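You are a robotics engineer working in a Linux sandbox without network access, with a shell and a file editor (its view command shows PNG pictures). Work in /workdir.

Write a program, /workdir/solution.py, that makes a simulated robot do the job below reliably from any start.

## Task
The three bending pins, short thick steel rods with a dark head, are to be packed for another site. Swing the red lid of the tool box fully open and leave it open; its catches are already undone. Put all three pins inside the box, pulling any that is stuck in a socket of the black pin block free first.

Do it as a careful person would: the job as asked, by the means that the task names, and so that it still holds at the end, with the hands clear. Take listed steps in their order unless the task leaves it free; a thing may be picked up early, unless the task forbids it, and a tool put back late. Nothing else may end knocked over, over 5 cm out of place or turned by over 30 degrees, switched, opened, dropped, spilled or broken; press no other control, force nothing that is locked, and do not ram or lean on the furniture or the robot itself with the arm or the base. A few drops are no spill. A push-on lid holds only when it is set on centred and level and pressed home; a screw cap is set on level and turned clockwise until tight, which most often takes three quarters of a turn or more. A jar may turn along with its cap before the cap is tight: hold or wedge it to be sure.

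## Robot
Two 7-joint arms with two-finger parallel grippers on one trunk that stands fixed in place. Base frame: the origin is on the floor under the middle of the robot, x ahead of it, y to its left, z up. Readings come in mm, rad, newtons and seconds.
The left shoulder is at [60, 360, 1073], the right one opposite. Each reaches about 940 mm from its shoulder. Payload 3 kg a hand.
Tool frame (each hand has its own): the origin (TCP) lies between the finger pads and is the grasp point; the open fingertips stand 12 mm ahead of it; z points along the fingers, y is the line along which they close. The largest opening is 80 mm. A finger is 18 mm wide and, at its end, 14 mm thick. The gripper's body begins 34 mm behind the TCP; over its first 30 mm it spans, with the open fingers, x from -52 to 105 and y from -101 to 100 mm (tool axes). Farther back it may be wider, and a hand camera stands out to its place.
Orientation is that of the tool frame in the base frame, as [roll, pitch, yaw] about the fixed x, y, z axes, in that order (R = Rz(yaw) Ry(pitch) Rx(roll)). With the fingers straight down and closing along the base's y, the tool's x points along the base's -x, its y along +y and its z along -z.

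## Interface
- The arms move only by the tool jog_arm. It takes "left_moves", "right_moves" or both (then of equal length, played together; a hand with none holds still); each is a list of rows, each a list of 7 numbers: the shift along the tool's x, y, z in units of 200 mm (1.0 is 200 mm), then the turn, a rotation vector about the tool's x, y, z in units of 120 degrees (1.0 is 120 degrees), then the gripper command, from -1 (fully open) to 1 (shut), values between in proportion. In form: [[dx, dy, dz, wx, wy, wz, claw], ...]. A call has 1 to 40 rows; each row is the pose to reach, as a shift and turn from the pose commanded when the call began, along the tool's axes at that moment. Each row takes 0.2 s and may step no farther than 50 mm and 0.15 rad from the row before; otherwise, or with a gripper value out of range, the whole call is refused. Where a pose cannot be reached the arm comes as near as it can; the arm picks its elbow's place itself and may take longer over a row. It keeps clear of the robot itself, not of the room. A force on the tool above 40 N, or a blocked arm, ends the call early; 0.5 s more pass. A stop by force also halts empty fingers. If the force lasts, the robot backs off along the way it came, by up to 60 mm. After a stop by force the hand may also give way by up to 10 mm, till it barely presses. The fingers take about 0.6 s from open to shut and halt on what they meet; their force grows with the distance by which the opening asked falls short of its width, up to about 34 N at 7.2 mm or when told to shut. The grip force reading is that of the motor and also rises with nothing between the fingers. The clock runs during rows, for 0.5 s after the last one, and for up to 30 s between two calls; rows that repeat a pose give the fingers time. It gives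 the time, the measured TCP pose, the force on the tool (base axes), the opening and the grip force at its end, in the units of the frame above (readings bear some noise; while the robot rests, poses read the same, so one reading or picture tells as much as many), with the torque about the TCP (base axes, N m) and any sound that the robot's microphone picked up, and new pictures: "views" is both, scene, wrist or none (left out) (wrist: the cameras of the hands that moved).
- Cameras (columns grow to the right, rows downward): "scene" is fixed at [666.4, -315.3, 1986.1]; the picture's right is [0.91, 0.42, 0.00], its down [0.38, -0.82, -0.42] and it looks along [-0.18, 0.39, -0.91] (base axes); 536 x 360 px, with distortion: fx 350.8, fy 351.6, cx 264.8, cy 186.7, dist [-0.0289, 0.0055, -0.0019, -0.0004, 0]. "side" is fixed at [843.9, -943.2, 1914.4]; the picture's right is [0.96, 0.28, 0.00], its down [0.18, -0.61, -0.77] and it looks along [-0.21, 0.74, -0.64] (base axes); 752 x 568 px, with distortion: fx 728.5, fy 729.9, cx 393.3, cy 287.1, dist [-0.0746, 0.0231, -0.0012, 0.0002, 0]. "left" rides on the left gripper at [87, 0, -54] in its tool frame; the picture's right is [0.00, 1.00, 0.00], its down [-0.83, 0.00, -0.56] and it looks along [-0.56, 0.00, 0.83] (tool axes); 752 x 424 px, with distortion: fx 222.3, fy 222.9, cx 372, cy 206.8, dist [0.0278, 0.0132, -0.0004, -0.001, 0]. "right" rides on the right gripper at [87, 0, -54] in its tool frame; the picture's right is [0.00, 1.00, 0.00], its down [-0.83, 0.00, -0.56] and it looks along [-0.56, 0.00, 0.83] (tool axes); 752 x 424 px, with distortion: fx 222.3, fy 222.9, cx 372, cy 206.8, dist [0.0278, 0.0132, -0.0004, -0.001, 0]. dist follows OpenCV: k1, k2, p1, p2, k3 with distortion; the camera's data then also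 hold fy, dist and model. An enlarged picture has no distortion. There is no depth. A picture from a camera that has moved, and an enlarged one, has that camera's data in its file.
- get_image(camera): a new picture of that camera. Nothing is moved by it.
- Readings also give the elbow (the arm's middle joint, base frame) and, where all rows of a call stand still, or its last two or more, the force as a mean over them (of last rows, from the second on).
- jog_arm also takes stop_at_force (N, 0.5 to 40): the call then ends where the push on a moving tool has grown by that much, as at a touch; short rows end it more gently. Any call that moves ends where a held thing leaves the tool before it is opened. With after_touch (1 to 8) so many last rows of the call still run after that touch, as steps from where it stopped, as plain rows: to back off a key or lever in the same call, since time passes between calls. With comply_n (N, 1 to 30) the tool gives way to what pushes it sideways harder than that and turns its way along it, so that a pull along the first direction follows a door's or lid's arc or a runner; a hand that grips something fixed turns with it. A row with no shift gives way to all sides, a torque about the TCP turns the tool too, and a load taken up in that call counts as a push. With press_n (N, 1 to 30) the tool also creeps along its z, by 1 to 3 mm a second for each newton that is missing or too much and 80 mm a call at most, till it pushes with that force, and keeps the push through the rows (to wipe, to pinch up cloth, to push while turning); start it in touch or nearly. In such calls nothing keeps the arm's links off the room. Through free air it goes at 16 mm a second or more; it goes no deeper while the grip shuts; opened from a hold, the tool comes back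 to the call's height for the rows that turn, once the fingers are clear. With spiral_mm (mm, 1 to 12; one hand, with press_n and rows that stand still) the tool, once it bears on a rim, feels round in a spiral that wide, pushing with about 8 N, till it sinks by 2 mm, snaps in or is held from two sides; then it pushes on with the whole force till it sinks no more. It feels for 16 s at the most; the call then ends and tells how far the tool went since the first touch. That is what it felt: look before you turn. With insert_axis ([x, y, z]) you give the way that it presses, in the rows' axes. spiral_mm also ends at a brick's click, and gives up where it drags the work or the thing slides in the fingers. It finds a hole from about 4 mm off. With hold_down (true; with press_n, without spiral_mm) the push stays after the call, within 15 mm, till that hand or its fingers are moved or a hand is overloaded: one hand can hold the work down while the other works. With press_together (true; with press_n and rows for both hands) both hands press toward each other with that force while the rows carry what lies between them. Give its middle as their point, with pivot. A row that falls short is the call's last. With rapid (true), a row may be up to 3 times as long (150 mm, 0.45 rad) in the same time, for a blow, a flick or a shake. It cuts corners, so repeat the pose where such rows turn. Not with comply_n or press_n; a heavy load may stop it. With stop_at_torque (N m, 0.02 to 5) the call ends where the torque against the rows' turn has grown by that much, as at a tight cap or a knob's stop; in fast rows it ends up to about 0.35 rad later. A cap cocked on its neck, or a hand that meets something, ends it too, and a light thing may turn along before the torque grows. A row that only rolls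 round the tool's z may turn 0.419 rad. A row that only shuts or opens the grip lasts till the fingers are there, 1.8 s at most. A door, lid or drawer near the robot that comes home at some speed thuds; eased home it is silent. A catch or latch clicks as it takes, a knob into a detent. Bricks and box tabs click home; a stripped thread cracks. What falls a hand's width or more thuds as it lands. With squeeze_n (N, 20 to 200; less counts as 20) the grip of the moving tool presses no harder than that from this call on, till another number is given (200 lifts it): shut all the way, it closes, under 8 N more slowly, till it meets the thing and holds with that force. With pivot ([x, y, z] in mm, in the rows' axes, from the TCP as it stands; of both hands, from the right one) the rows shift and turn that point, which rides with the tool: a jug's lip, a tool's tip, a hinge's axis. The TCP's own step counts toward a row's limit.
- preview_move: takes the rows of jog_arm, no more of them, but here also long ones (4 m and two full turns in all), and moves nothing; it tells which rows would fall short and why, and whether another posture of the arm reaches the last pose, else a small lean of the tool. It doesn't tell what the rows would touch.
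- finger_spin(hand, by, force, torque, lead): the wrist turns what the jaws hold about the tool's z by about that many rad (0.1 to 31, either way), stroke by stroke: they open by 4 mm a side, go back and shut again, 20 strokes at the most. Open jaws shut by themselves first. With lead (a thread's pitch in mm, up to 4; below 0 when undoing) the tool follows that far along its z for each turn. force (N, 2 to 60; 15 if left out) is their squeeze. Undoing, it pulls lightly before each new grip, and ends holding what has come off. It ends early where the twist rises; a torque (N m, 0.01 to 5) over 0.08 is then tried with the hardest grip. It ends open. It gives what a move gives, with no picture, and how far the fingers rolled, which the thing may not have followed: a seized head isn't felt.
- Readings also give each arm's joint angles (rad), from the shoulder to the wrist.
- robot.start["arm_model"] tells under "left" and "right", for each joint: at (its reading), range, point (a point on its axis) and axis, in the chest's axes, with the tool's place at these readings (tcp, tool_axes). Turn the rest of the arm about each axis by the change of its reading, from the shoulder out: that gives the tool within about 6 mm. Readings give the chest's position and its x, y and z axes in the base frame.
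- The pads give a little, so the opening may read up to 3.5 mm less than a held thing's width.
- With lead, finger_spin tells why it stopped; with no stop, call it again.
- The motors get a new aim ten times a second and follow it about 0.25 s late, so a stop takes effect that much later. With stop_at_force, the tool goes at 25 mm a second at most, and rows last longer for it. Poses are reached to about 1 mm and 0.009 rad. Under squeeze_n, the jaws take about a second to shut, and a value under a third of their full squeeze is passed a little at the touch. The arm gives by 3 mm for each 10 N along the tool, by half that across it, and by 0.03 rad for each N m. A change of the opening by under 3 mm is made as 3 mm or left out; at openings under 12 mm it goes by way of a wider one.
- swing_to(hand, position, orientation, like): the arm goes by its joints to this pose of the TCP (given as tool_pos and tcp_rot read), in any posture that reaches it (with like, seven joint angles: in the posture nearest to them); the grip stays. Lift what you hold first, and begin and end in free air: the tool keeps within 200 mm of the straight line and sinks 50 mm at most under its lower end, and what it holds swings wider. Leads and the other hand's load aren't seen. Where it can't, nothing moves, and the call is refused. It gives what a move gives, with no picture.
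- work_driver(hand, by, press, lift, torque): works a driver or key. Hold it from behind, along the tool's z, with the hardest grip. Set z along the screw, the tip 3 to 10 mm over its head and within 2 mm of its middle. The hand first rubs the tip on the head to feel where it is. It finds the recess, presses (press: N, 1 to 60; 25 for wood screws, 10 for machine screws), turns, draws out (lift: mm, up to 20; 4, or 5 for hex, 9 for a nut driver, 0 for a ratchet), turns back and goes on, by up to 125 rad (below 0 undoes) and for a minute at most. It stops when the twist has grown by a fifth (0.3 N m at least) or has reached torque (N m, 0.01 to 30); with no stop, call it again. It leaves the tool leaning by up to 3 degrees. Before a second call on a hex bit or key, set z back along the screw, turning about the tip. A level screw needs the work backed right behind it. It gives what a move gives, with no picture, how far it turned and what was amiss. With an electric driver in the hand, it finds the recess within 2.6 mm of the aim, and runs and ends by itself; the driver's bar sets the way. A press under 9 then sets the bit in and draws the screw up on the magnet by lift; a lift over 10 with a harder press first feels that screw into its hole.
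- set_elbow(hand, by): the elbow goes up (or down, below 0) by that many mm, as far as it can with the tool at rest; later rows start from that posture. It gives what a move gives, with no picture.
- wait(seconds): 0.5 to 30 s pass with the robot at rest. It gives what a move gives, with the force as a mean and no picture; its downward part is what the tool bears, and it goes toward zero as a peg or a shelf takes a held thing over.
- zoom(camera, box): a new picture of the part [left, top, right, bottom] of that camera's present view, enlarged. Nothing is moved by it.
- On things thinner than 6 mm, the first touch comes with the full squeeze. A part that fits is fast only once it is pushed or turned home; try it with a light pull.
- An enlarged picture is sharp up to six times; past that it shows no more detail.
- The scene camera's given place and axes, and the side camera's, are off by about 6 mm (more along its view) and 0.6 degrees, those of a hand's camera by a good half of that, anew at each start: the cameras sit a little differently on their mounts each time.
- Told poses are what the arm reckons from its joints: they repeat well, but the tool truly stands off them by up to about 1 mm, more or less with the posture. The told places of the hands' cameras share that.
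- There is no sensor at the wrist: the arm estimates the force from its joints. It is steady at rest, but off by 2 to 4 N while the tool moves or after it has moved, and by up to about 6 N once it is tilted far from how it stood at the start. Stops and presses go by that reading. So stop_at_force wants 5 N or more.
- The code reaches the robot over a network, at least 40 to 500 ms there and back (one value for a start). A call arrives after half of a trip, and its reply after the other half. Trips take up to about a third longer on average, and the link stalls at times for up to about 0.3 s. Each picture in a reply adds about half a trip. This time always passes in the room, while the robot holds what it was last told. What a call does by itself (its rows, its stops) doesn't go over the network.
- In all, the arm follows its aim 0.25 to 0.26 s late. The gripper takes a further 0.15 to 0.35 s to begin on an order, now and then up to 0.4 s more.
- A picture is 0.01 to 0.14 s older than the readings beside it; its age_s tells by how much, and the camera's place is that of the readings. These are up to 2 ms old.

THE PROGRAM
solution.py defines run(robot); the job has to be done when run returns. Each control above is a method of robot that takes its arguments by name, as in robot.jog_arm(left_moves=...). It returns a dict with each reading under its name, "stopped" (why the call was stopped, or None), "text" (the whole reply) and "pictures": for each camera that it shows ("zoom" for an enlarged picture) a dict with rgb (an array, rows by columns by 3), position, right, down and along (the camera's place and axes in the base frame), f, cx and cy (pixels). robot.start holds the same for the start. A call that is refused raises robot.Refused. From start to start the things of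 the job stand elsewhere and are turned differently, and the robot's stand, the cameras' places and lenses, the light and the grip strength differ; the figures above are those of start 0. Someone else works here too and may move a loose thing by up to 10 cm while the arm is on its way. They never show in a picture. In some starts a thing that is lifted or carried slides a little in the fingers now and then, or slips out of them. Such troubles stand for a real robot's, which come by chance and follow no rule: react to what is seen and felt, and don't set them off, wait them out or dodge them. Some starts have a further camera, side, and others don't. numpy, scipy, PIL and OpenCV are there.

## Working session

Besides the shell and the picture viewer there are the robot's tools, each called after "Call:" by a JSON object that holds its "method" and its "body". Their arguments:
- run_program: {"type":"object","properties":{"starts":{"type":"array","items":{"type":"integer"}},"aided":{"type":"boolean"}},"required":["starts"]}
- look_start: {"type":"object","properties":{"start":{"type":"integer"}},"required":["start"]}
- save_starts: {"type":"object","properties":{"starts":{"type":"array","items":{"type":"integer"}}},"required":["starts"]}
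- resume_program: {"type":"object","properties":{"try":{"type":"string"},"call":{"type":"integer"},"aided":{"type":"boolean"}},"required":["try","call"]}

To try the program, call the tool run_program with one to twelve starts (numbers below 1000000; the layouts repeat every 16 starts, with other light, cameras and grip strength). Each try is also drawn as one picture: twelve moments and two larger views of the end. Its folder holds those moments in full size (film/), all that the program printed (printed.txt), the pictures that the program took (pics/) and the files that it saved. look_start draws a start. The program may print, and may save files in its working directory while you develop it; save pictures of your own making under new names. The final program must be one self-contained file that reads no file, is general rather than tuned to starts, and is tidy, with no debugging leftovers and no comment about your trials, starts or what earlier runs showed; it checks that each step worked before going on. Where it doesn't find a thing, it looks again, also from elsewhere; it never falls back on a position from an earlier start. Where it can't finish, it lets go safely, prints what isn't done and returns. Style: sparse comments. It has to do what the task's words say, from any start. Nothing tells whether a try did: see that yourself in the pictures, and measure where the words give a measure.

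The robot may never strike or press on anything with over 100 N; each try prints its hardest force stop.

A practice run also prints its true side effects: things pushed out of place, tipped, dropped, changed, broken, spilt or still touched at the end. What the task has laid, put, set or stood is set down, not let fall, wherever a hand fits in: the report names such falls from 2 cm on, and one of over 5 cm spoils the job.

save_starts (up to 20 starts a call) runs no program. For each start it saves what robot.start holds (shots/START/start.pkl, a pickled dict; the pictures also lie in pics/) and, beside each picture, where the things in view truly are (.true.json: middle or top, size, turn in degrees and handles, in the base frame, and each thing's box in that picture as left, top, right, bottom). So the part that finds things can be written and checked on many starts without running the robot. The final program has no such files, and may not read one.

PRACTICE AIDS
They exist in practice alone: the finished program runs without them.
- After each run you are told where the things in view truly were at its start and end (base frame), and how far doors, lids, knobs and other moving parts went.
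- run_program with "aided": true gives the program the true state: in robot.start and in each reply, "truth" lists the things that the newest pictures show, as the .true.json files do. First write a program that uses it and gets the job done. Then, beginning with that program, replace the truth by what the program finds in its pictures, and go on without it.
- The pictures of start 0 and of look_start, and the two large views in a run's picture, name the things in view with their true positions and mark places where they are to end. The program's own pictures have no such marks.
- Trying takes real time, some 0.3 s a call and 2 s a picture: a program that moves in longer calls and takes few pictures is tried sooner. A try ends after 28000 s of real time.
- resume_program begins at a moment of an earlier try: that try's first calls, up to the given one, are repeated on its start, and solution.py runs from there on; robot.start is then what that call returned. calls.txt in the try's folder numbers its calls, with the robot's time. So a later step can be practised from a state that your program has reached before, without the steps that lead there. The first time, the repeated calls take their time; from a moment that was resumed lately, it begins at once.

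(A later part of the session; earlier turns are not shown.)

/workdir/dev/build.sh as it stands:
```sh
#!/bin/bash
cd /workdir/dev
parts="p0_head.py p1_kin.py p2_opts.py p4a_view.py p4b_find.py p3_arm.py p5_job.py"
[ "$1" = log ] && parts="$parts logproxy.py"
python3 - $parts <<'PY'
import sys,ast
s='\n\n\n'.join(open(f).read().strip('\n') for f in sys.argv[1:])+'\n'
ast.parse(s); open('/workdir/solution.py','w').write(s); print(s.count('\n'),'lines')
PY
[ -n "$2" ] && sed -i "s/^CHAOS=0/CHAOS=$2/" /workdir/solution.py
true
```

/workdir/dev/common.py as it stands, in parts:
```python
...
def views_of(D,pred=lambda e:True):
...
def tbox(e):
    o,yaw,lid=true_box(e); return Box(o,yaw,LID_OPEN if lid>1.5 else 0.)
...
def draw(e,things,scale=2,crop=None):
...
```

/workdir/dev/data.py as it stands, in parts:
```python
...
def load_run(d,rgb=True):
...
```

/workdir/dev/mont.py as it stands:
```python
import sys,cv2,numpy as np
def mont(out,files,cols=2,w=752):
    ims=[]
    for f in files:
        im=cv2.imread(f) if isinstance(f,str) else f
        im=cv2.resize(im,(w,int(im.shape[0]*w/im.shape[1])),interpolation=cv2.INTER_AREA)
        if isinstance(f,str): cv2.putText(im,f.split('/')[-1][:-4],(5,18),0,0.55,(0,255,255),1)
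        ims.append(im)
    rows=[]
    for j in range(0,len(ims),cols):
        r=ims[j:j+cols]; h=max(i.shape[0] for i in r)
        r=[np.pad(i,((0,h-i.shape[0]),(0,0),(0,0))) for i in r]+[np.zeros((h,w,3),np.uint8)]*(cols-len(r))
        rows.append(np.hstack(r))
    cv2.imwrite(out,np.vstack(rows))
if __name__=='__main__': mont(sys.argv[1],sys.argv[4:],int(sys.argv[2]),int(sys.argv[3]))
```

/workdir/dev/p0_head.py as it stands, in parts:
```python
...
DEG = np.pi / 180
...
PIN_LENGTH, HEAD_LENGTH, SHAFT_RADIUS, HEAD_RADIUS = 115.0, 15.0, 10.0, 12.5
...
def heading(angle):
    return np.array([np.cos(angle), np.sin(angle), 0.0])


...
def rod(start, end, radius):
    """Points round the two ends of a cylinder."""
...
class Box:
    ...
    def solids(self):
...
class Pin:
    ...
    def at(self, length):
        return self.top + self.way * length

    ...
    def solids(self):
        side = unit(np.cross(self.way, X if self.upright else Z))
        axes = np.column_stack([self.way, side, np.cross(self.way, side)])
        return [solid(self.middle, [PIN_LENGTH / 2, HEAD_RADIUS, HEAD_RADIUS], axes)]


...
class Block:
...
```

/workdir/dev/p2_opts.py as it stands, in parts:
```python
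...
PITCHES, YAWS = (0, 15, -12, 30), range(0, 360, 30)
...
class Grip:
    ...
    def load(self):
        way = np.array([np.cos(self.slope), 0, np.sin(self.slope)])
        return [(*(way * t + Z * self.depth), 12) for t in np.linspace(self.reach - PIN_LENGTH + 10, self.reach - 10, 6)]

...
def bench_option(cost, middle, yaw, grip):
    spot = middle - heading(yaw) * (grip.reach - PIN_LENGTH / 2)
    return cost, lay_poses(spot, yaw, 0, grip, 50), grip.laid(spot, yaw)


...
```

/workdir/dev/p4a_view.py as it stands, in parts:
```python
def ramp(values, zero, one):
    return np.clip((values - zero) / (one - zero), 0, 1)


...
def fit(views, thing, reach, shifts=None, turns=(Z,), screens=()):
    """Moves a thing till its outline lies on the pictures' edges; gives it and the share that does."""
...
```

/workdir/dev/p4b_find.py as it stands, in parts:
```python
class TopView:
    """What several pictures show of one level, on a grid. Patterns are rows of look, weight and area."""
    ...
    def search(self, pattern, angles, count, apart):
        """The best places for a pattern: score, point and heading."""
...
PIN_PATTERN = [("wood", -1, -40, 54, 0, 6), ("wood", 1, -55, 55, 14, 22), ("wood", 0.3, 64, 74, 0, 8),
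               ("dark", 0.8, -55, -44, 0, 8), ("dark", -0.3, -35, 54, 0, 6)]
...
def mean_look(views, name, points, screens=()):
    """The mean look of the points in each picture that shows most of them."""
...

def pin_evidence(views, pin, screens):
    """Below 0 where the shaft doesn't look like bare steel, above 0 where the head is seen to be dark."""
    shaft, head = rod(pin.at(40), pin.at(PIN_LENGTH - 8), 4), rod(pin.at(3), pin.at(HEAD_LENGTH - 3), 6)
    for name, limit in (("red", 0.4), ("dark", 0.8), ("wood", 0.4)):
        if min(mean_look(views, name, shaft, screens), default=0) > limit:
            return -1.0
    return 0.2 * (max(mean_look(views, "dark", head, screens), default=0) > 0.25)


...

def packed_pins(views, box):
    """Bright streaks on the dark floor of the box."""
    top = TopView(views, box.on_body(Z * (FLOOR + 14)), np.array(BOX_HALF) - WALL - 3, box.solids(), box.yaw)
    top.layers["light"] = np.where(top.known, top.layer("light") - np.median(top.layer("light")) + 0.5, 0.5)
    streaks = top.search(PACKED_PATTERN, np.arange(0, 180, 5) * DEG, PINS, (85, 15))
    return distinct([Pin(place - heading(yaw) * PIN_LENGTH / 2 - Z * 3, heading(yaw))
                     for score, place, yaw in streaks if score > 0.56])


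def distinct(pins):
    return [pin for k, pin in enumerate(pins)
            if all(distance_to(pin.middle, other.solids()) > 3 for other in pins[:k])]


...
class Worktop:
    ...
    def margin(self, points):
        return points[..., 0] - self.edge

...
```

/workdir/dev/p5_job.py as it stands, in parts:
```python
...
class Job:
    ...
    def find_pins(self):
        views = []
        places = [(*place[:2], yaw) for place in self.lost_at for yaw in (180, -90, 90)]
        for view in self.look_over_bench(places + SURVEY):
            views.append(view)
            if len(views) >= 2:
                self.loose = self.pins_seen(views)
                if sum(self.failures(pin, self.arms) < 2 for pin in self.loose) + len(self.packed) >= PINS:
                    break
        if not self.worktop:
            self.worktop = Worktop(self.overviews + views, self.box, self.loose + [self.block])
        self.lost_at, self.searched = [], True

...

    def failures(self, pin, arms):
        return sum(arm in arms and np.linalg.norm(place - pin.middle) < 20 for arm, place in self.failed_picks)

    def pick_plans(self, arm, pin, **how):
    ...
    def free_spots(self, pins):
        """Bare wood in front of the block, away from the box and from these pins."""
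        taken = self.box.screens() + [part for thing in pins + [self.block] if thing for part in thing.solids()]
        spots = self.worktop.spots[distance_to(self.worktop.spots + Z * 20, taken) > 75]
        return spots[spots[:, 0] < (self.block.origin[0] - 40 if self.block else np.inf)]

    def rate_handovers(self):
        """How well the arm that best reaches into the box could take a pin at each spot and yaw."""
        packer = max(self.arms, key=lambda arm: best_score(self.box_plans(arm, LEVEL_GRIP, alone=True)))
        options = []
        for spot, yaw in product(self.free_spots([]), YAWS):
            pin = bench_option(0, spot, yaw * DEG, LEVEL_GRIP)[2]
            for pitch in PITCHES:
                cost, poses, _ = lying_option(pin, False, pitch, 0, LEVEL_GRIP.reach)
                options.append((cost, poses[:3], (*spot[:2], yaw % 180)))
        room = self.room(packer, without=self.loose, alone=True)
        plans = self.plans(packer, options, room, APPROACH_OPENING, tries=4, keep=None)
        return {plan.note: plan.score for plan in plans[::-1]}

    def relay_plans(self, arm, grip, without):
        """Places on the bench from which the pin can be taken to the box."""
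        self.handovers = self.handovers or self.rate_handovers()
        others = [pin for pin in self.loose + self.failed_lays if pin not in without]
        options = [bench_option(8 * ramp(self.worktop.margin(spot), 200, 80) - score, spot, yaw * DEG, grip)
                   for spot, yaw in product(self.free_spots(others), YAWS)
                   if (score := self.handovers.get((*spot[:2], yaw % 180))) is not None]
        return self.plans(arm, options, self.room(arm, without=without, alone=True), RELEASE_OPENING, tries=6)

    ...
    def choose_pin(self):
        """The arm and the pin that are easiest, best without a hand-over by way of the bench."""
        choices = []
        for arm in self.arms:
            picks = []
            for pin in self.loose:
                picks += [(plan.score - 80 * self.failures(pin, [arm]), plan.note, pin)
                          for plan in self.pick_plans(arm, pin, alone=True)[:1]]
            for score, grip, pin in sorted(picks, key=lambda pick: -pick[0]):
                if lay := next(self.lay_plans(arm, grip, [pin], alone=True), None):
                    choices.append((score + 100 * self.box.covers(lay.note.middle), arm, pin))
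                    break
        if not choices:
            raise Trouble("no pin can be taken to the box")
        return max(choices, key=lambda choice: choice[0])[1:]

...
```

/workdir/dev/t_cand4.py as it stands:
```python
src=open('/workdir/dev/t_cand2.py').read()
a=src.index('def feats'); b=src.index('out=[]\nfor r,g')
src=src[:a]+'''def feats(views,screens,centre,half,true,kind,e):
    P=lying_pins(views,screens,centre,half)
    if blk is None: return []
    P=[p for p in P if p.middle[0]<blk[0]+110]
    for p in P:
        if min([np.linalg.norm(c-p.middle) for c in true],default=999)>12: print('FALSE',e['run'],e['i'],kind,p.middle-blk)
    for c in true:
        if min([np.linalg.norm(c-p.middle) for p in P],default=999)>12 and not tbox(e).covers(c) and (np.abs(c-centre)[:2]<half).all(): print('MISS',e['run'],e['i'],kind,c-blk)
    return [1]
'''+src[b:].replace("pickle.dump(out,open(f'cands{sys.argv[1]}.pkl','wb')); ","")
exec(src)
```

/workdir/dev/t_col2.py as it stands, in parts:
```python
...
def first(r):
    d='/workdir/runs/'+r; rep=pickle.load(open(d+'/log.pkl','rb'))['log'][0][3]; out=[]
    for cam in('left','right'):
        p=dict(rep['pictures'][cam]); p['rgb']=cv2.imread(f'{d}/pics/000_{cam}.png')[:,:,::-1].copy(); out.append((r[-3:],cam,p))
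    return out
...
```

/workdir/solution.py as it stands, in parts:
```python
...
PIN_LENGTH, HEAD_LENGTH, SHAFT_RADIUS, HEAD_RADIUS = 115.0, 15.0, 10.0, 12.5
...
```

View /workdir/runs/019_start1118/film.png

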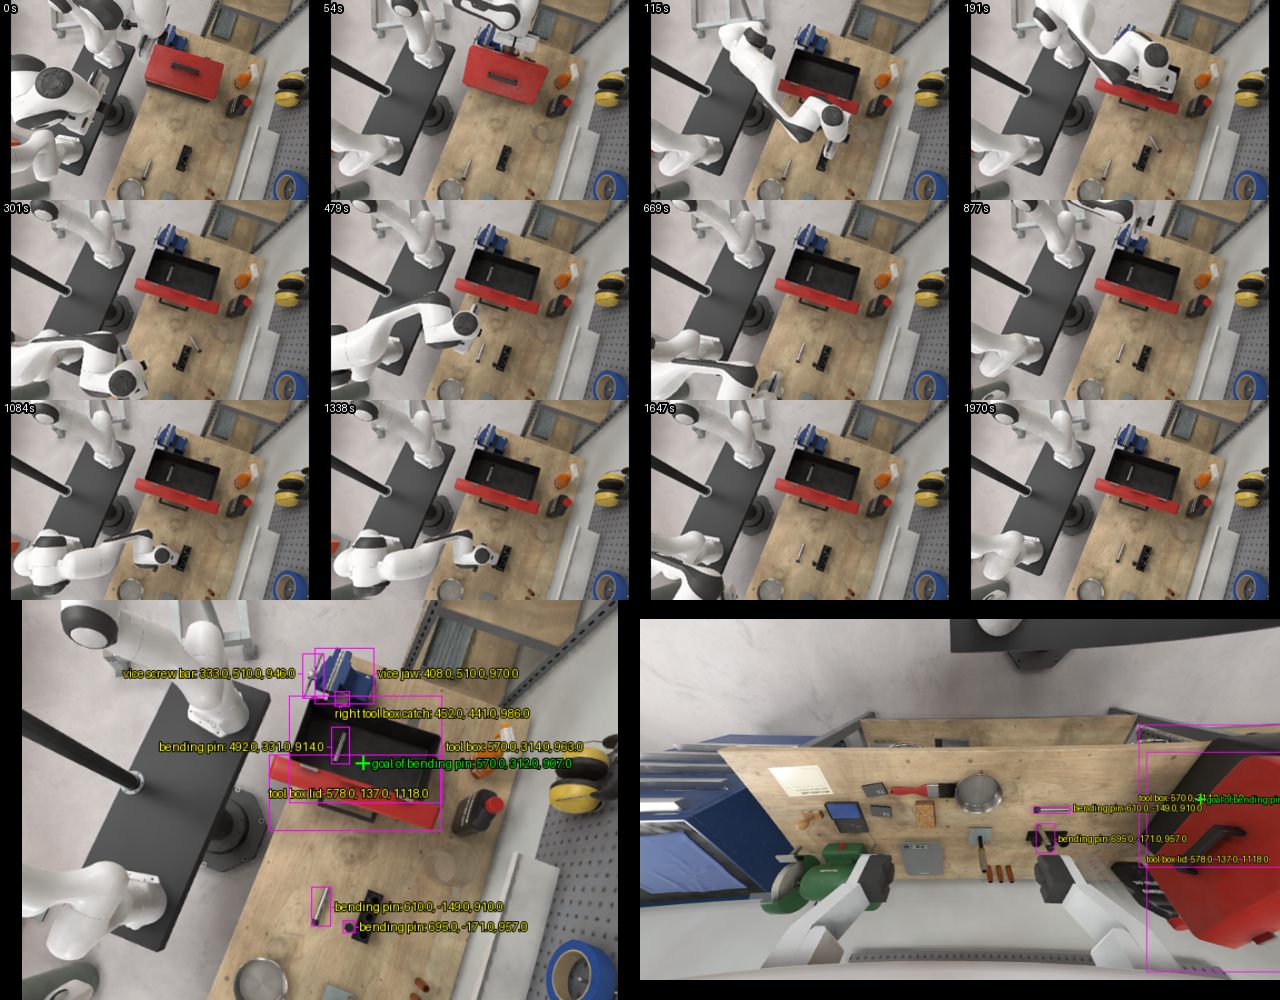

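```bash
cd /workdir/dev; python3 - <<'EOF'
s=open('p5_job.py').read()
s=s.replace('''    def failures(self, pin, arms):
        return sum(arm in arms and np.linalg.norm(place - pin.middle) < 20 for arm, place in self.failed_picks)
''','''    def failures(self, place, arms, within=20):
        return sum(arm in arms and np.linalg.norm(tried - place) < within for arm, tried in self.failed_picks)
''')
s=s.replace("self.failures(pin, self.arms)","self.failures(pin.middle, self.arms)").replace("self.failures(pin, [arm])","self.failures(pin.middle, [arm])")
s=s.replace('''        options = [bench_option(8 * ramp(self.worktop.margin(spot), 200, 80) - score, spot, yaw * DEG, grip)
                   for spot, yaw in product(self.free_spots(others), YAWS)
                   if (score := self.handovers.get((*spot[:2], yaw % 180))) is not None]
''','''        options = []
        for spot in self.free_spots(others):
            cost = 8 * ramp(self.worktop.margin(spot), 200, 80) + 12 * self.failures(spot, self.arms, 70)
            options += [bench_option(cost - score, spot, yaw * DEG, grip) for yaw in YAWS
                        if (score := self.handovers.get((*spot[:2], yaw % 180))) is not None]
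''')
open('p5_job.py','w').write(s)
EOF
cat > t_f7.py <<'EOF'
exec(open('/workdir/dev/common.py').read())
ims=[]
for run,c,lo,hi,pat in eval(sys.argv[1]):
    E=views_of(load_run(run),lambda e:lo<=e['i']<=hi and pat in e['tag'])[:4]
    ims+=[draw(e,[],3,(np.array(c,float),330,300)) for e in E]
    ims+=[0*ims[0]]*(-len(ims)%4)
cv2.imwrite('/tmp/f.png',np.vstack([np.hstack(ims[k:k+4]) for k in range(0,len(ims),4)]))
EOF
python3 t_f7.py "[('019_start1107',(712,-144,911),76,100,'look_over'),('019_start1104',(710,-47,911),106,120,'look_over'),('019_start1110',(544,-78,911),50,290,'aim_at')]"; python3 showlog.py 019_start1110 184 300 | grep -v "swing_to" | cut -c1-170 | head -70
```

```text
184  get_ l attempt/next_step/lay cpu0.0 [[486, 223, 915], [562, 205, 914], [544, -78, 911]]
185 405.4 swin l attempt/next_step/pick/park/travel cpu2.5 p[ 476  376 1264] F[3 0 0] op30.4 dq0.01
186 406.8 swin l attempt/next_step/pick/park/travel cpu0.0 p[ 280  470 1380] F[2 1 0] op30.4 dq0.00
187 409.0 swin r attempt/next_step/pick/travel cpu0.3 p[ 506 -330 1231] F[1 1 0] op30.2 dq0.02
188 410.8 swin r attempt/next_step/pick/travel cpu0.0 p[ 536 -105 1026] F[3 0 2] op30.2 dq0.07
189 412.8 jog_ r attempt/next_step/pick/set_fingers cpu0.0 p[ 536 -105 1027] F[3 0 2] op42.4 n5
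190  get_ r attempt/next_step/pick/aim_at_pin cpu0.0 [[486, 223, 915], [562, 205, 914], [544, -78, 911]]
191 416.7 jog_ r attempt/next_step/pick cpu0.3 p[ 537 -105  961] F[ 0  1 -1] op42.4 n7
192  get_ r attempt/next_step/pick/aim_at_pin cpu0.0 [[486, 223, 915], [562, 205, 914], [544, -78, 911]]
193 418.8 jog_ r attempt/next_step/pick/set_fingers cpu0.2 p[ 537 -105  961] F[ 0  1 -1] op42.4 n5
194 420.1 jog_ r attempt/next_step/pick cpu0.0 p[ 537 -105 1026] F[0 0 1] op42.4 n3
195 421.7 swin r attempt/next_step/find_pins/look_over_bench/look/travel cpu0.3 p[ 519 -118 1167] F[ 2 -1 -1] op42.4 dq0.00
196 424.0 swin r attempt/next_step/find_pins/look_over_bench/look/travel cpu0.0 p[ 491  -80 1217] F[0 0 0] op42.4 dq0.00
197 425.4 swin r attempt/next_step/find_pins/look_over_bench/look/travel cpu0.0 p[ 463  -79 1242] F[ 2  0 -1] op42.4 dq0.03
198 427.4 jog_ r attempt/next_step/find_pins/look_over_bench/look/set_fingers cpu0.0 p[ 463  -79 1242] F[2 1 0] op80.0 n5
199  get_ r attempt/next_step/find_pins/look_over_bench/look cpu0.0 [[486, 223, 915], [562, 205, 914], [544, -78, 911]]
200 429.9 swin r attempt/next_step/find_pins/look_over_bench/look/travel cpu0.3 p[ 505 -118 1243] F[ 0  2 -1] op80.0 dq0.00
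201 432.0 swin r attempt/next_step/find_pins/look_over_bench/look/travel cpu0.0 p[ 544 -160 1242] F[ 1 -1 -1] op80.0 dq0.02
202  get_ r attempt/next_step/find_pins/look_over_bench/look cpu0.0 [[486, 223, 915], [562, 205, 914], [544, -78, 911]]
203 436.0 swin r attempt/next_step/find_pins/look_over_bench/look/travel cpu1.7 p[ 544 -129 1244] F[ 0  1 -1] op80.0 dq0.04
204 438.1 swin r attempt/next_step/find_pins/look_over_bench/look/travel cpu0.0 p[ 542  -98 1248] F[1 1 1] op80.0 dq0.06
205 440.3 swin r attempt/next_step/find_pins/look_over_bench/look/travel cpu0.0 p[ 539  -66 1251] F[ 2  3 -2] op80.0 dq0.07
206  get_ r attempt/next_step/find_pins/look_over_bench/look cpu0.0 [[486, 223, 915], [562, 205, 914], [544, -78, 911]]
207 444.3 swin r attempt/next_step/find_pins/look_over_bench/look/travel cpu1.9 p[ 555 -200 1248] F[2 2 0] op80.0 dq0.02
208 446.2 swin r attempt/next_step/find_pins/look_over_bench/look/travel cpu0.0 p[ 539 -330 1242] F[2 1 0] op80.0 dq0.00
209  get_ r attempt/next_step/find_pins/look_over_bench/look cpu0.0 [[486, 223, 915], [562, 205, 914], [544, -78, 911]]
210 451.3 swin r attempt/next_step/find_pins/look_over_bench/look/travel cpu2.5 p[ 494  -61 1301] F[0 1 0] op80.0 dq0.06
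211  get_ r attempt/next_step/find_pins/look_over_bench/look cpu0.0 [[486, 223, 915], [562, 205, 914], [544, -78, 911]]
212 457.1 swin r attempt/next_step/find_pins/look_over_bench/look/travel cpu2.6 p[ 580 -160 1273] F[1 2 0] op80.0 dq0.01
213 459.2 swin r attempt/next_step/find_pins/look_over_bench/look/travel cpu0.0 p[ 640 -281 1242] F[ 0  1 -1] op80.0 dq0.05
214  get_ r attempt/next_step/find_pins/look_over_bench/look cpu0.0 [[486, 223, 915], [562, 205, 914], [544, -78, 911]]
215 464.7 swin r attempt/next_step/find_pins/look_over_bench/look/travel cpu3.1 p[ 520 -222 1260] F[0 1 0] op80.0 dq0.03
216 466.8 swin r attempt/next_step/find_pins/look_over_bench/look/travel cpu0.0 p[ 399 -200 1242] F[1 2 0] op80.0 dq0.02
217  get_ r attempt/next_step/find_pins/look_over_bench/look cpu0.0 [[486, 223, 915], [562, 205, 914], [544, -78, 911]]
218 472.1 swin r attempt/next_step/find_pins/look_over_bench/look/travel cpu3.5 p[ 471 -344 1244] F[-1  0  1] op80.0 dq0.01
219 473.7 swin r attempt/next_step/find_pins/look_over_bench/look/travel cpu0.0 p[ 479 -520 1242] F[1 2 1] op80.0 dq0.01
220  get_ r attempt/next_step/find_pins/look_over_bench/look cpu0.0 [[486, 223, 915], [562, 205, 914], [544, -78, 911]]
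221 479.4 swin r attempt/next_step/find_pins/look_over_bench/look/park/travel cpu3.9 p[ 280 -470 1380] F[ 1  1 -2] op80.0 dq0.01
222 481.1 swin l attempt/next_step/find_pins/look_over_bench/look/travel cpu0.2 p[ 416  369 1322] F[0 1 0] op30.4 dq0.01
223 483.3 swin l attempt/next_step/find_pins/look_over_bench/look/travel cpu0.0 p[ 479  200 1243] F[ 1  0 -1] op30.4 dq0.01
224 486.5 jog_ l attempt/next_step/find_pins/look_over_bench/look/set_fingers cpu0.0 p[ 479  200 1242] F[1 1 0] op79.6 n5
225  get_ l attempt/next_step/find_pins/look_over_bench/look cpu0.0 [[486, 223, 915], [562, 205, 914], [544, -78, 911]]
226 493.5 swin l attempt/next_step/find_pins/look_over_bench/look/travel cpu4.3 p[ 480  449 1242] F[ 2  0 -1] op79.6 dq0.00
227  get_ l attempt/next_step/find_pins/look_over_bench/look cpu0.0 [[486, 223, 915], [562, 205, 914], [544, -78, 911]]
228 501.6 swin l attempt/next_step/pick/park/travel cpu6.3 p[ 280  470 1380] F[ 2  0 -1] op79.6 dq0.02
229 502.9 swin r attempt/next_step/pick/travel cpu0.3 p[ 349 -419 1344] F[-1  0 -1] op80.0 dq0.01
230 504.8 swin r attempt/next_step/pick/travel cpu0.0 p[ 530 -191 1183] F[ 0  0 -1] op80.0 dq0.01
231 506.2 swin r attempt/next_step/pick/travel cpu0.0 p[ 536 -106 1026] F[-1  1  0] op80.0 dq0.04
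232 508.3 jog_ r attempt/next_step/pick/set_fingers cpu0.0 p[ 536 -106 1026] F[ 0  1 -1] op42.0 n5
233  get_ r attempt/next_step/pick/aim_at_pin cpu0.0 [[486, 223, 915], [562, 205, 914], [544, -78, 911]]
234 512.0 jog_ r attempt/next_step/pick cpu0.2 p[ 537 -104  960] F[1 0 0] op42.0 n7
235  get_ r attempt/next_step/pick/aim_at_pin cpu0.0 [[486, 223, 915], [562, 205, 914], [544, -78, 911]]
236 514.1 jog_ r attempt/next_step/pick/set_fingers cpu0.2 p[ 537 -104  960] F[1 0 0] op42.0 n5
237 515.4 jog_ r attempt/next_step/pick cpu0.0 p[ 538 -104 1026] F[0 1 0] op42.0 n3
238 517.0 swin r attempt/next_step/find_pins/look_over_bench/look/travel cpu0.2 p[ 550 -123 1180] F[1 2 0] op42.0 dq0.01
239 518.5 swin r attempt/next_step/find_pins/look_over_bench/look/travel cpu0.0 p[ 512 -101 1179] F[ 1  0 -1] op42.0 dq0.01
240 520.9 swin r attempt/next_step/find_pins/look_over_bench/look/travel cpu0.0 p[ 462  -79 1242] F[-1  1  0] op42.0 dq0.01
241 523.0 jog_ r attempt/next_step/find_pins/look_over_bench/look/set_fingers cpu0.0 p[ 463  -80 1242] F[ 1  1 -1] op80.0 n5
242  get_ r attempt/next_step/find_pins/look_over_bench/look cpu0.0 [[486, 223, 915], [562, 205, 914], [544, -78, 911]]
243 525.5 swin r attempt/next_step/find_pins/look_over_bench/look/travel cpu0.3 p[ 505 -118 1242] F[0 0 0] op80.0 dq0.01
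244 527.5 swin r attempt/next_step/find_pins/look_over_bench/look/travel cpu0.0 p[ 544 -161 1242] F[ 0  1 -1] op80.0 dq0.03
245  get_ r attempt/next_step/find_pins/look_over_bench/look cpu0.0 [[486, 223, 915], [562, 205, 914], [544, -78, 911]]
246 531.5 swin r attempt/next_step/find_pins/look_over_bench/look/travel cpu1.6 p[ 544 -129 1244] F[1 0 2] op80.0 dq0.03
247 533.6 swin r attempt/next_step/find_pins/look_over_bench/look/travel cpu0.0 p[ 542  -97 1248] F[ 1  1 -2] op80.0 dq0.06
248 535.8 swin r attempt/next_step/find_pins/look_over_bench/look/travel cpu0.0 p[ 539  -66 1250] F[ 2  2 -1] op80.0 dq0.06
249  get_ r attempt/next_step/find_pins/look_over_bench/look cpu0.0 [[486, 223, 915], [562, 205, 914], [544, -78, 911]]
250 539.5 swin r attempt/next_step/find_pins/look_over_bench/look/travel cpu1.6 p[ 556 -202 1248] F[1 2 0] op80.0 dq0.01
251 541.5 swin r attempt/next_step/find_pins/look_over_bench/look/travel cpu0.0 p[ 539 -330 1242] F[-1  1 -2] op80.0 dq0.02
252  get_ r attempt/next_step/find_pins/look_over_bench/look cpu0.0 [[486, 223, 915], [562, 205, 914], [544, -78, 911]]
253 546.0 swin r attempt/next_step/find_pins/look_over_bench/look/travel cpu2.2 p[ 538 -195 1273] F[0 1 1] op80.0 dq0.01
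```

View /tmp/f.png

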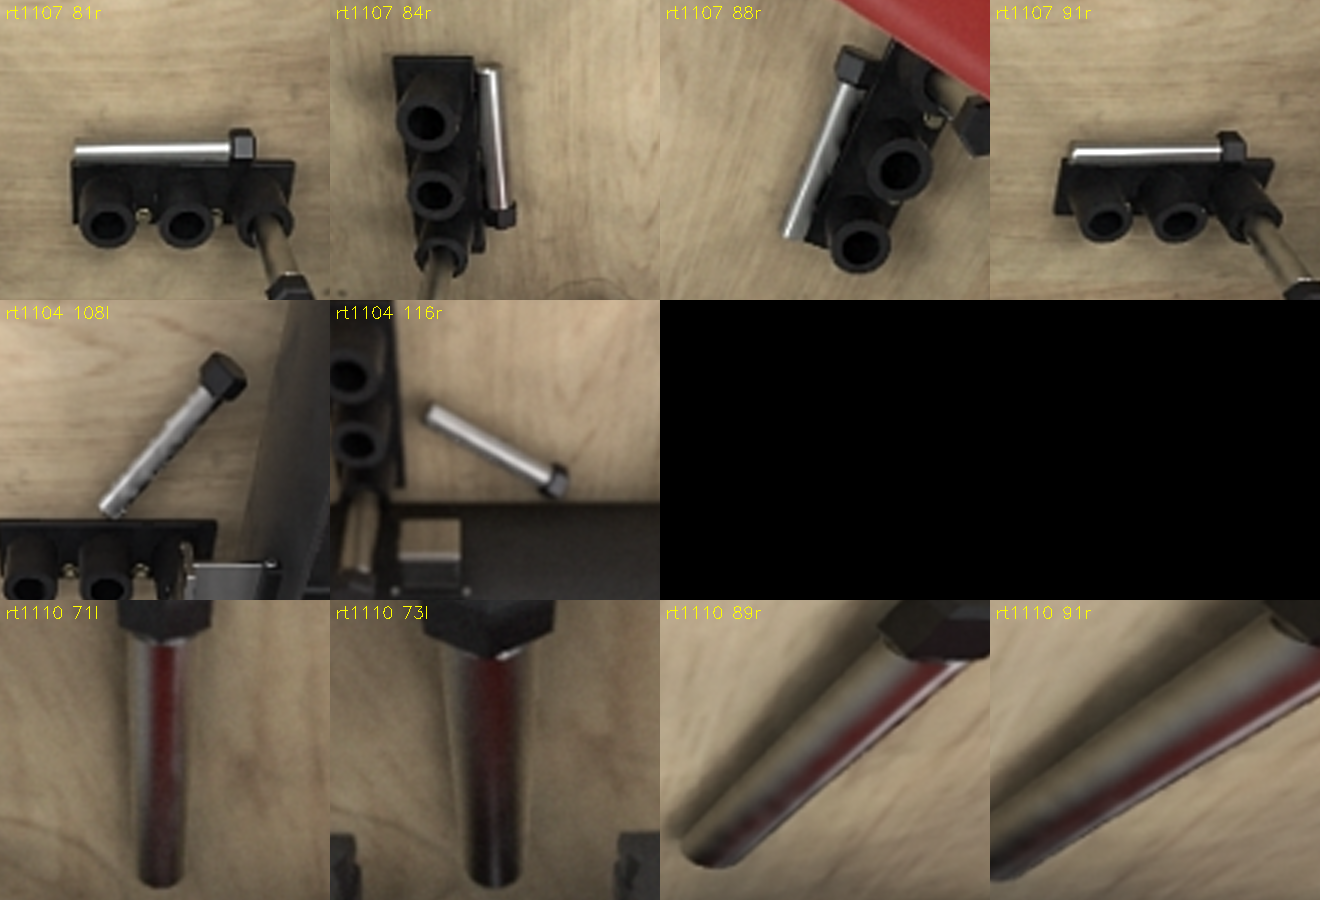

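```bash
cd /workdir/dev; cat > t_f8.py <<'EOF'
exec(open('/workdir/dev/common.py').read())
def rep(views,e,c,blk,standing=[]):
    screens=tbox(e).screens()+Block(np.array([*blk,900.]),np.pi/2).solids()+sum([Pin(np.array([*s,1023.]),-Z).solids() for s in standing],[])
    for score,place,yaw in TopView(views,c,(170,170),screens).search(PIN_PATTERN,np.arange(0,360,7.5)*DEG,7,(70,16)):
        pin,share=fit(views,Pin(place-heading(yaw)*PIN_LENGTH/2,heading(yaw)),8,screens=screens)
        if np.linalg.norm(pin.middle-c)<25:
            shaft=rod(pin.at(40),pin.at(107),4)
            print(e['run'],e['i'],len(views),f'{score:.2f} {share:.2f}',pin.middle,int(pin.yaw/DEG),[np.round(mean_look(views,n,shaft,screens),2) for n in('red','dark','wood')],np.round(mean_look(views,'dark',rod(pin.at(3),pin.at(12),6),screens),2))
for e in views_of(load_run('019_start1110'),lambda e:'aim_at' in e['tag'] and e['i'] in(71,73,190,192,233,235,277,279)): rep([e['view']],e,np.array([544,-78,911.]),(748,-180))
E=views_of(load_run('019_start1107'),lambda e:'look_over' in e['tag'] and 76<e['i']<110)
for n in range(2,len(E)+1): rep([e['view'] for e in E[:n]],E[n-1],np.array([712,-144,911.]),(748,-130),[(748,-80)])
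EOF
python3 t_f8.py; python3 - <<'EOF'
import pickle,numpy as np
np.set_printoptions(precision=0,suppress=True,linewidth=200)
C=sum([pickle.load(open(f'/workdir/dev/cands{k}.pkl','rb')) for k in(0,1)],[])
C=[c for c in C if c['blk'] is not None and c['d']>45 and c['red']>.3]
for c in sorted(C,key=lambda c:-c['score']-c['share'])[:8]+sorted([c for c in C if c['red']<.75],key=lambda c:-c['score']-c['share'])[:8]: print(c['run'][:14],c['i'],c['kind'],' '.join(f"{k}{c[k]:.2f}" for k in('score','share','red','head','shaftd','shaftw','wl','wr')),c['mid'][:2]-c['blk'][:2])
EOF
```

```text
019_start1110 71 1 1.39 0.94 [545.62 -77.97 911.  ] 73 [array([0.18], dtype=float32), array([0.74], dtype=float32), array([0.01], dtype=float32)] [0.97]
019_start1110 73 1 1.29 0.93 [545.03 -78.02 911.  ] 73 [array([0.18], dtype=float32), array([0.94], dtype=float32), array([0.01], dtype=float32)] [1.]
019_start1110 190 1 1.42 0.94 [544.67 -78.23 911.  ] 73 [array([0.11], dtype=float32), array([0.76], dtype=float32), array([0.], dtype=float32)] [1.]
019_start1110 192 1 1.30 0.92 [544.33 -77.84 911.  ] 73 [array([0.2], dtype=float32), array([0.95], dtype=float32), array([0.01], dtype=float32)] [0.99]
019_start1110 233 1 1.41 0.95 [545.16 -78.54 911.  ] 73 [array([0.08], dtype=float32), array([0.71], dtype=float32), array([0.], dtype=float32)] [0.98]
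019_start1110 235 1 1.31 0.93 [544.47 -77.33 911.  ] 73 [array([0.17], dtype=float32), array([0.98], dtype=float32), array([0.01], dtype=float32)] [1.]
019_start1107 84 2 1.12 0.53 [ 712.73 -145.28  911.  ] -88 [array([0., 0.], dtype=float32), array([0.18, 0.36], dtype=float32), array([0., 0.], dtype=float32)] [0.56 0.81]
019_start1107 88 3 1.15 0.54 [ 712.27 -145.45  911.  ] -88 [array([0., 0., 0.], dtype=float32), array([0.16, 0.32, 0.29], dtype=float32), array([0.01, 0.  , 0.  ], dtype=float32)] [0.55 0.81 0.91]
019_start1107 91 4 1.16 0.52 [ 712.45 -145.28  911.  ] -87 [array([0., 0., 0., 0.], dtype=float32), array([0.17, 0.34, 0.3 , 0.19], dtype=float32), array([0.  , 0.  , 0.  , 0.04], dtype=float32)] [0.54 0.82 0.91 0.78]
019_start1107 93 5 1.18 0.53 [ 712.55 -145.72  911.  ] -87 [array([0., 0., 0., 0., 0.], dtype=float32), array([0.18, 0.34, 0.31, 0.19, 0.17], dtype=float32), array([0.  , 0.  , 0.  , 0.04, 0.01], dtype=float32)] [0.57 0.8  0.91 0.77 1.  ]
019_start1107 96 6 1.19 0.51 [ 712.73 -145.72  911.  ] -88 [array([0., 0., 0., 0., 0., 0.], dtype=float32), array([0.18, 0.35, 0.32, 0.19, 0.17, 0.35], dtype=float32), array([0.  , 0.  , 0.  , 0.03, 0.01, 0.  ], dtype=float32)] [0.58 0.79 0.91 0.76 1.   0.78]
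019_start1107 99 7 1.20 0.52 [ 712.73 -145.72  911.  ] -88 [array([0., 0., 0., 0., 0., 0., 0.], dtype=float32), array([0.18, 0.35, 0.32, 0.19, 0.17, 0.35, 0.16], dtype=float32), array([0.  , 0.  , 0.  , 0.03, 0.01, 0.  , 0.02], dtype=float32)] [0.58 0.79 0.91 0.76 1.   0.78 0.98]
019_start1107 101 8 1.19 0.51 [ 713.   -145.72  911.  ] -87 [array([0., 0., 0., 0., 0., 0., 0., 0.], dtype=float32), array([0.2 , 0.38, 0.34, 0.2 , 0.19, 0.38, 0.17, 0.25], dtype=float32), array([0.  , 0.  , 0.  , 0.03, 0.  , 0.  , 0.01, 0.06], dtype=float32)] [0.58 0.79 0.91 0.76 1.   0.78 0.98 0.79]
019_start1107 105 9 1.19 0.51 [ 713.   -145.72  911.  ] -87 [array([0., 0., 0., 0., 0., 0., 0., 0.], dtype=float32), array([0.2 , 0.38, 0.34, 0.2 , 0.19, 0.38, 0.17, 0.25], dtype=float32), array([0.  , 0.  , 0.  , 0.03, 0.  , 0.  , 0.01, 0.06], dtype=float32)] [0.58 0.79 0.91 0.76 1.   0.78 0.98 0.79]
019_start1107 107 10 1.19 0.51 [ 713.   -145.72  911.  ] -87 [array([0., 0., 0., 0., 0., 0., 0., 0.], dtype=float32), array([0.2 , 0.38, 0.34, 0.2 , 0.19, 0.38, 0.17, 0.25], dtype=float32), array([0.  , 0.  , 0.  , 0.03, 0.  , 0.  , 0.01, 0.06], dtype=float32)] [0.58 0.79 0.91 0.76 1.   0.78 0.98 0.79]
009_start210 10 s2 score1.10 share0.44 red0.91 head0.30 shaftd0.00 shaftw0.00 wl1.00 wr0.44 [-226. -524.]
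009_start212 12 s2 score1.13 share0.38 red0.87 head0.18 shaftd0.00 shaftw0.00 wl0.99 wr0.45 [-228. -522.]
012_start228 12 s2 score1.09 share0.41 red0.87 head0.21 shaftd0.00 shaftw0.00 wl0.99 wr0.44 [-224. -522.]
011_start226 10 s2 score1.12 share0.39 red0.92 head0.33 shaftd0.00 shaftw0.00 wl1.00 wr0.47 [-222. -521.]
009_start211 59 s2 score1.01 share0.48 red0.53 head0.95 shaftd0.00 shaftw0.02 wl1.00 wr0.17 [-208. -446.]
011_start234 10 s2 score1.08 share0.39 red0.92 head0.19 shaftd0.00 shaftw0.00 wl0.97 wr0.44 [-224. -515.]
018_start1057 89 s2 score1.09 share0.37 red0.92 head0.31 shaftd0.00 shaftw0.00 wl1.00 wr0.47 [-225. -524.]
018_start1057 92 s3 score1.09 share0.37 red0.92 head0.31 shaftd0.00 shaftw0.00 wl1.00 wr0.47 [-225. -524.]
009_start211 59 s2 score1.01 share0.48 red0.53 head0.95 shaftd0.00 shaftw0.02 wl1.00 wr0.17 [-208. -446.]
018_start1054 82 s2 score1.01 share0.42 red0.42 head1.00 shaftd0.03 shaftw0.00 wl0.88 wr0.29 [-215. -446.]
018_start8 82 s2 score1.00 share0.43 red0.51 head1.00 shaftd0.00 shaftw0.00 wl1.00 wr0.22 [-212. -445.]
011_start231 11 s2 score1.01 share0.43 red0.46 head0.68 shaftd0.00 shaftw0.05 wl1.00 wr0.14 [-206. -447.]
010_start219 58 s2 score0.96 share0.48 red0.33 head0.99 shaftd0.04 shaftw0.00 wl0.80 wr0.27 [-213. -442.]
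012_start233 9 s2 score1.06 share0.38 red0.31 head0.95 shaftd0.00 shaftw0.12 wl1.00 wr0.08 [-207. -446.]
018_start1057 89 s2 score1.02 share0.40 red0.66 head0.87 shaftd0.00 shaftw0.00 wl1.00 wr0.21 [-210. -448.]
018_start1057 92 s3 score1.02 share0.40 red0.66 head0.87 shaftd0.00 shaftw0.00 wl1.00 wr0.21 [-210. -448.]
```

```bash
cd /workdir/dev; python3 - <<'EOF'
s=open('p4b_find.py').read()
a=s.index('def pin_evidence('); b=s.index('def packed_pins(')
s=s[:a]+'''def shows_head_and_steel(views, pin, screens):
    shaft, head = rod(pin.at(40), pin.at(PIN_LENGTH - 8), 4), rod(pin.at(3), pin.at(HEAD_LENGTH - 3), 6)
    return max(mean_look(views, "dark", head, screens), default=0) > 0.25 and \\
        all(min(mean_look(views, name, shaft, screens), default=0) < limit
            for name, limit in (("red", 0.35), ("dark", 0.8), ("wood", 0.3)))


def lying_pins(views, screens, centre, half):
    """Steel rods with a dark end on the wood, the clearest first."""
    found = []
    for score, place, yaw in TopView(views, centre, half, screens).search(
            PIN_PATTERN, np.arange(0, 360, 7.5) * DEG, 10, (70, 16)):
        if score > 0.8:
            pin, share = fit(views, Pin(place - heading(yaw) * PIN_LENGTH / 2, heading(yaw)), 8, screens=screens)
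            total = score + share + 0.27 * shows_head_and_steel(views, pin, screens)
            if total > 1.94:
                found.append((total, pin))
    return distinct([pin for _, pin in sorted(found, key=lambda item: -item[0])])


'''+s[b:]
open('p4b_find.py','w').write(s)
EOF
export OMP_NUM_THREADS=1; python3 t_cand4.py 0 | uniq > m1.txt & python3 t_cand4.py 1 | uniq > m2.txt; wait; cat m1.txt m2.txt | grep -v 1054; ./build.sh log; grep -n "^CHAOS" ../solution.py
```

```text
MISS 009_start214 58 c [-178. -137.  -55.]
MISS 009_start214 60 c [-178. -137.  -55.]
MISS 018_start1057 89 s2 [-332.  -33.  -54.]
MISS 018_start1057 92 s3 [-332.  -33.  -54.]
112
MISS 009_start211 74 s4 [-125. -190.  -54.]
MISS 009_start211 77 s5 [-173. -136.  -54.]
MISS 009_start211 77 s5 [-125. -190.  -54.]
MISS 009_start211 68 c [-125. -190.  -54.]
MISS 010_start215 90 c [-147.  -51.  -54.]
MISS 010_start219 80 c [-106.  -30.  -54.]
MISS 010_start219 82 c [-106.  -30.  -54.]
MISS 012_start259 51 c [-124. -120.  -54.]
MISS 012_start259 53 c [-124. -120.  -54.]
113
1601 lines
1594:CHAOS=0
```

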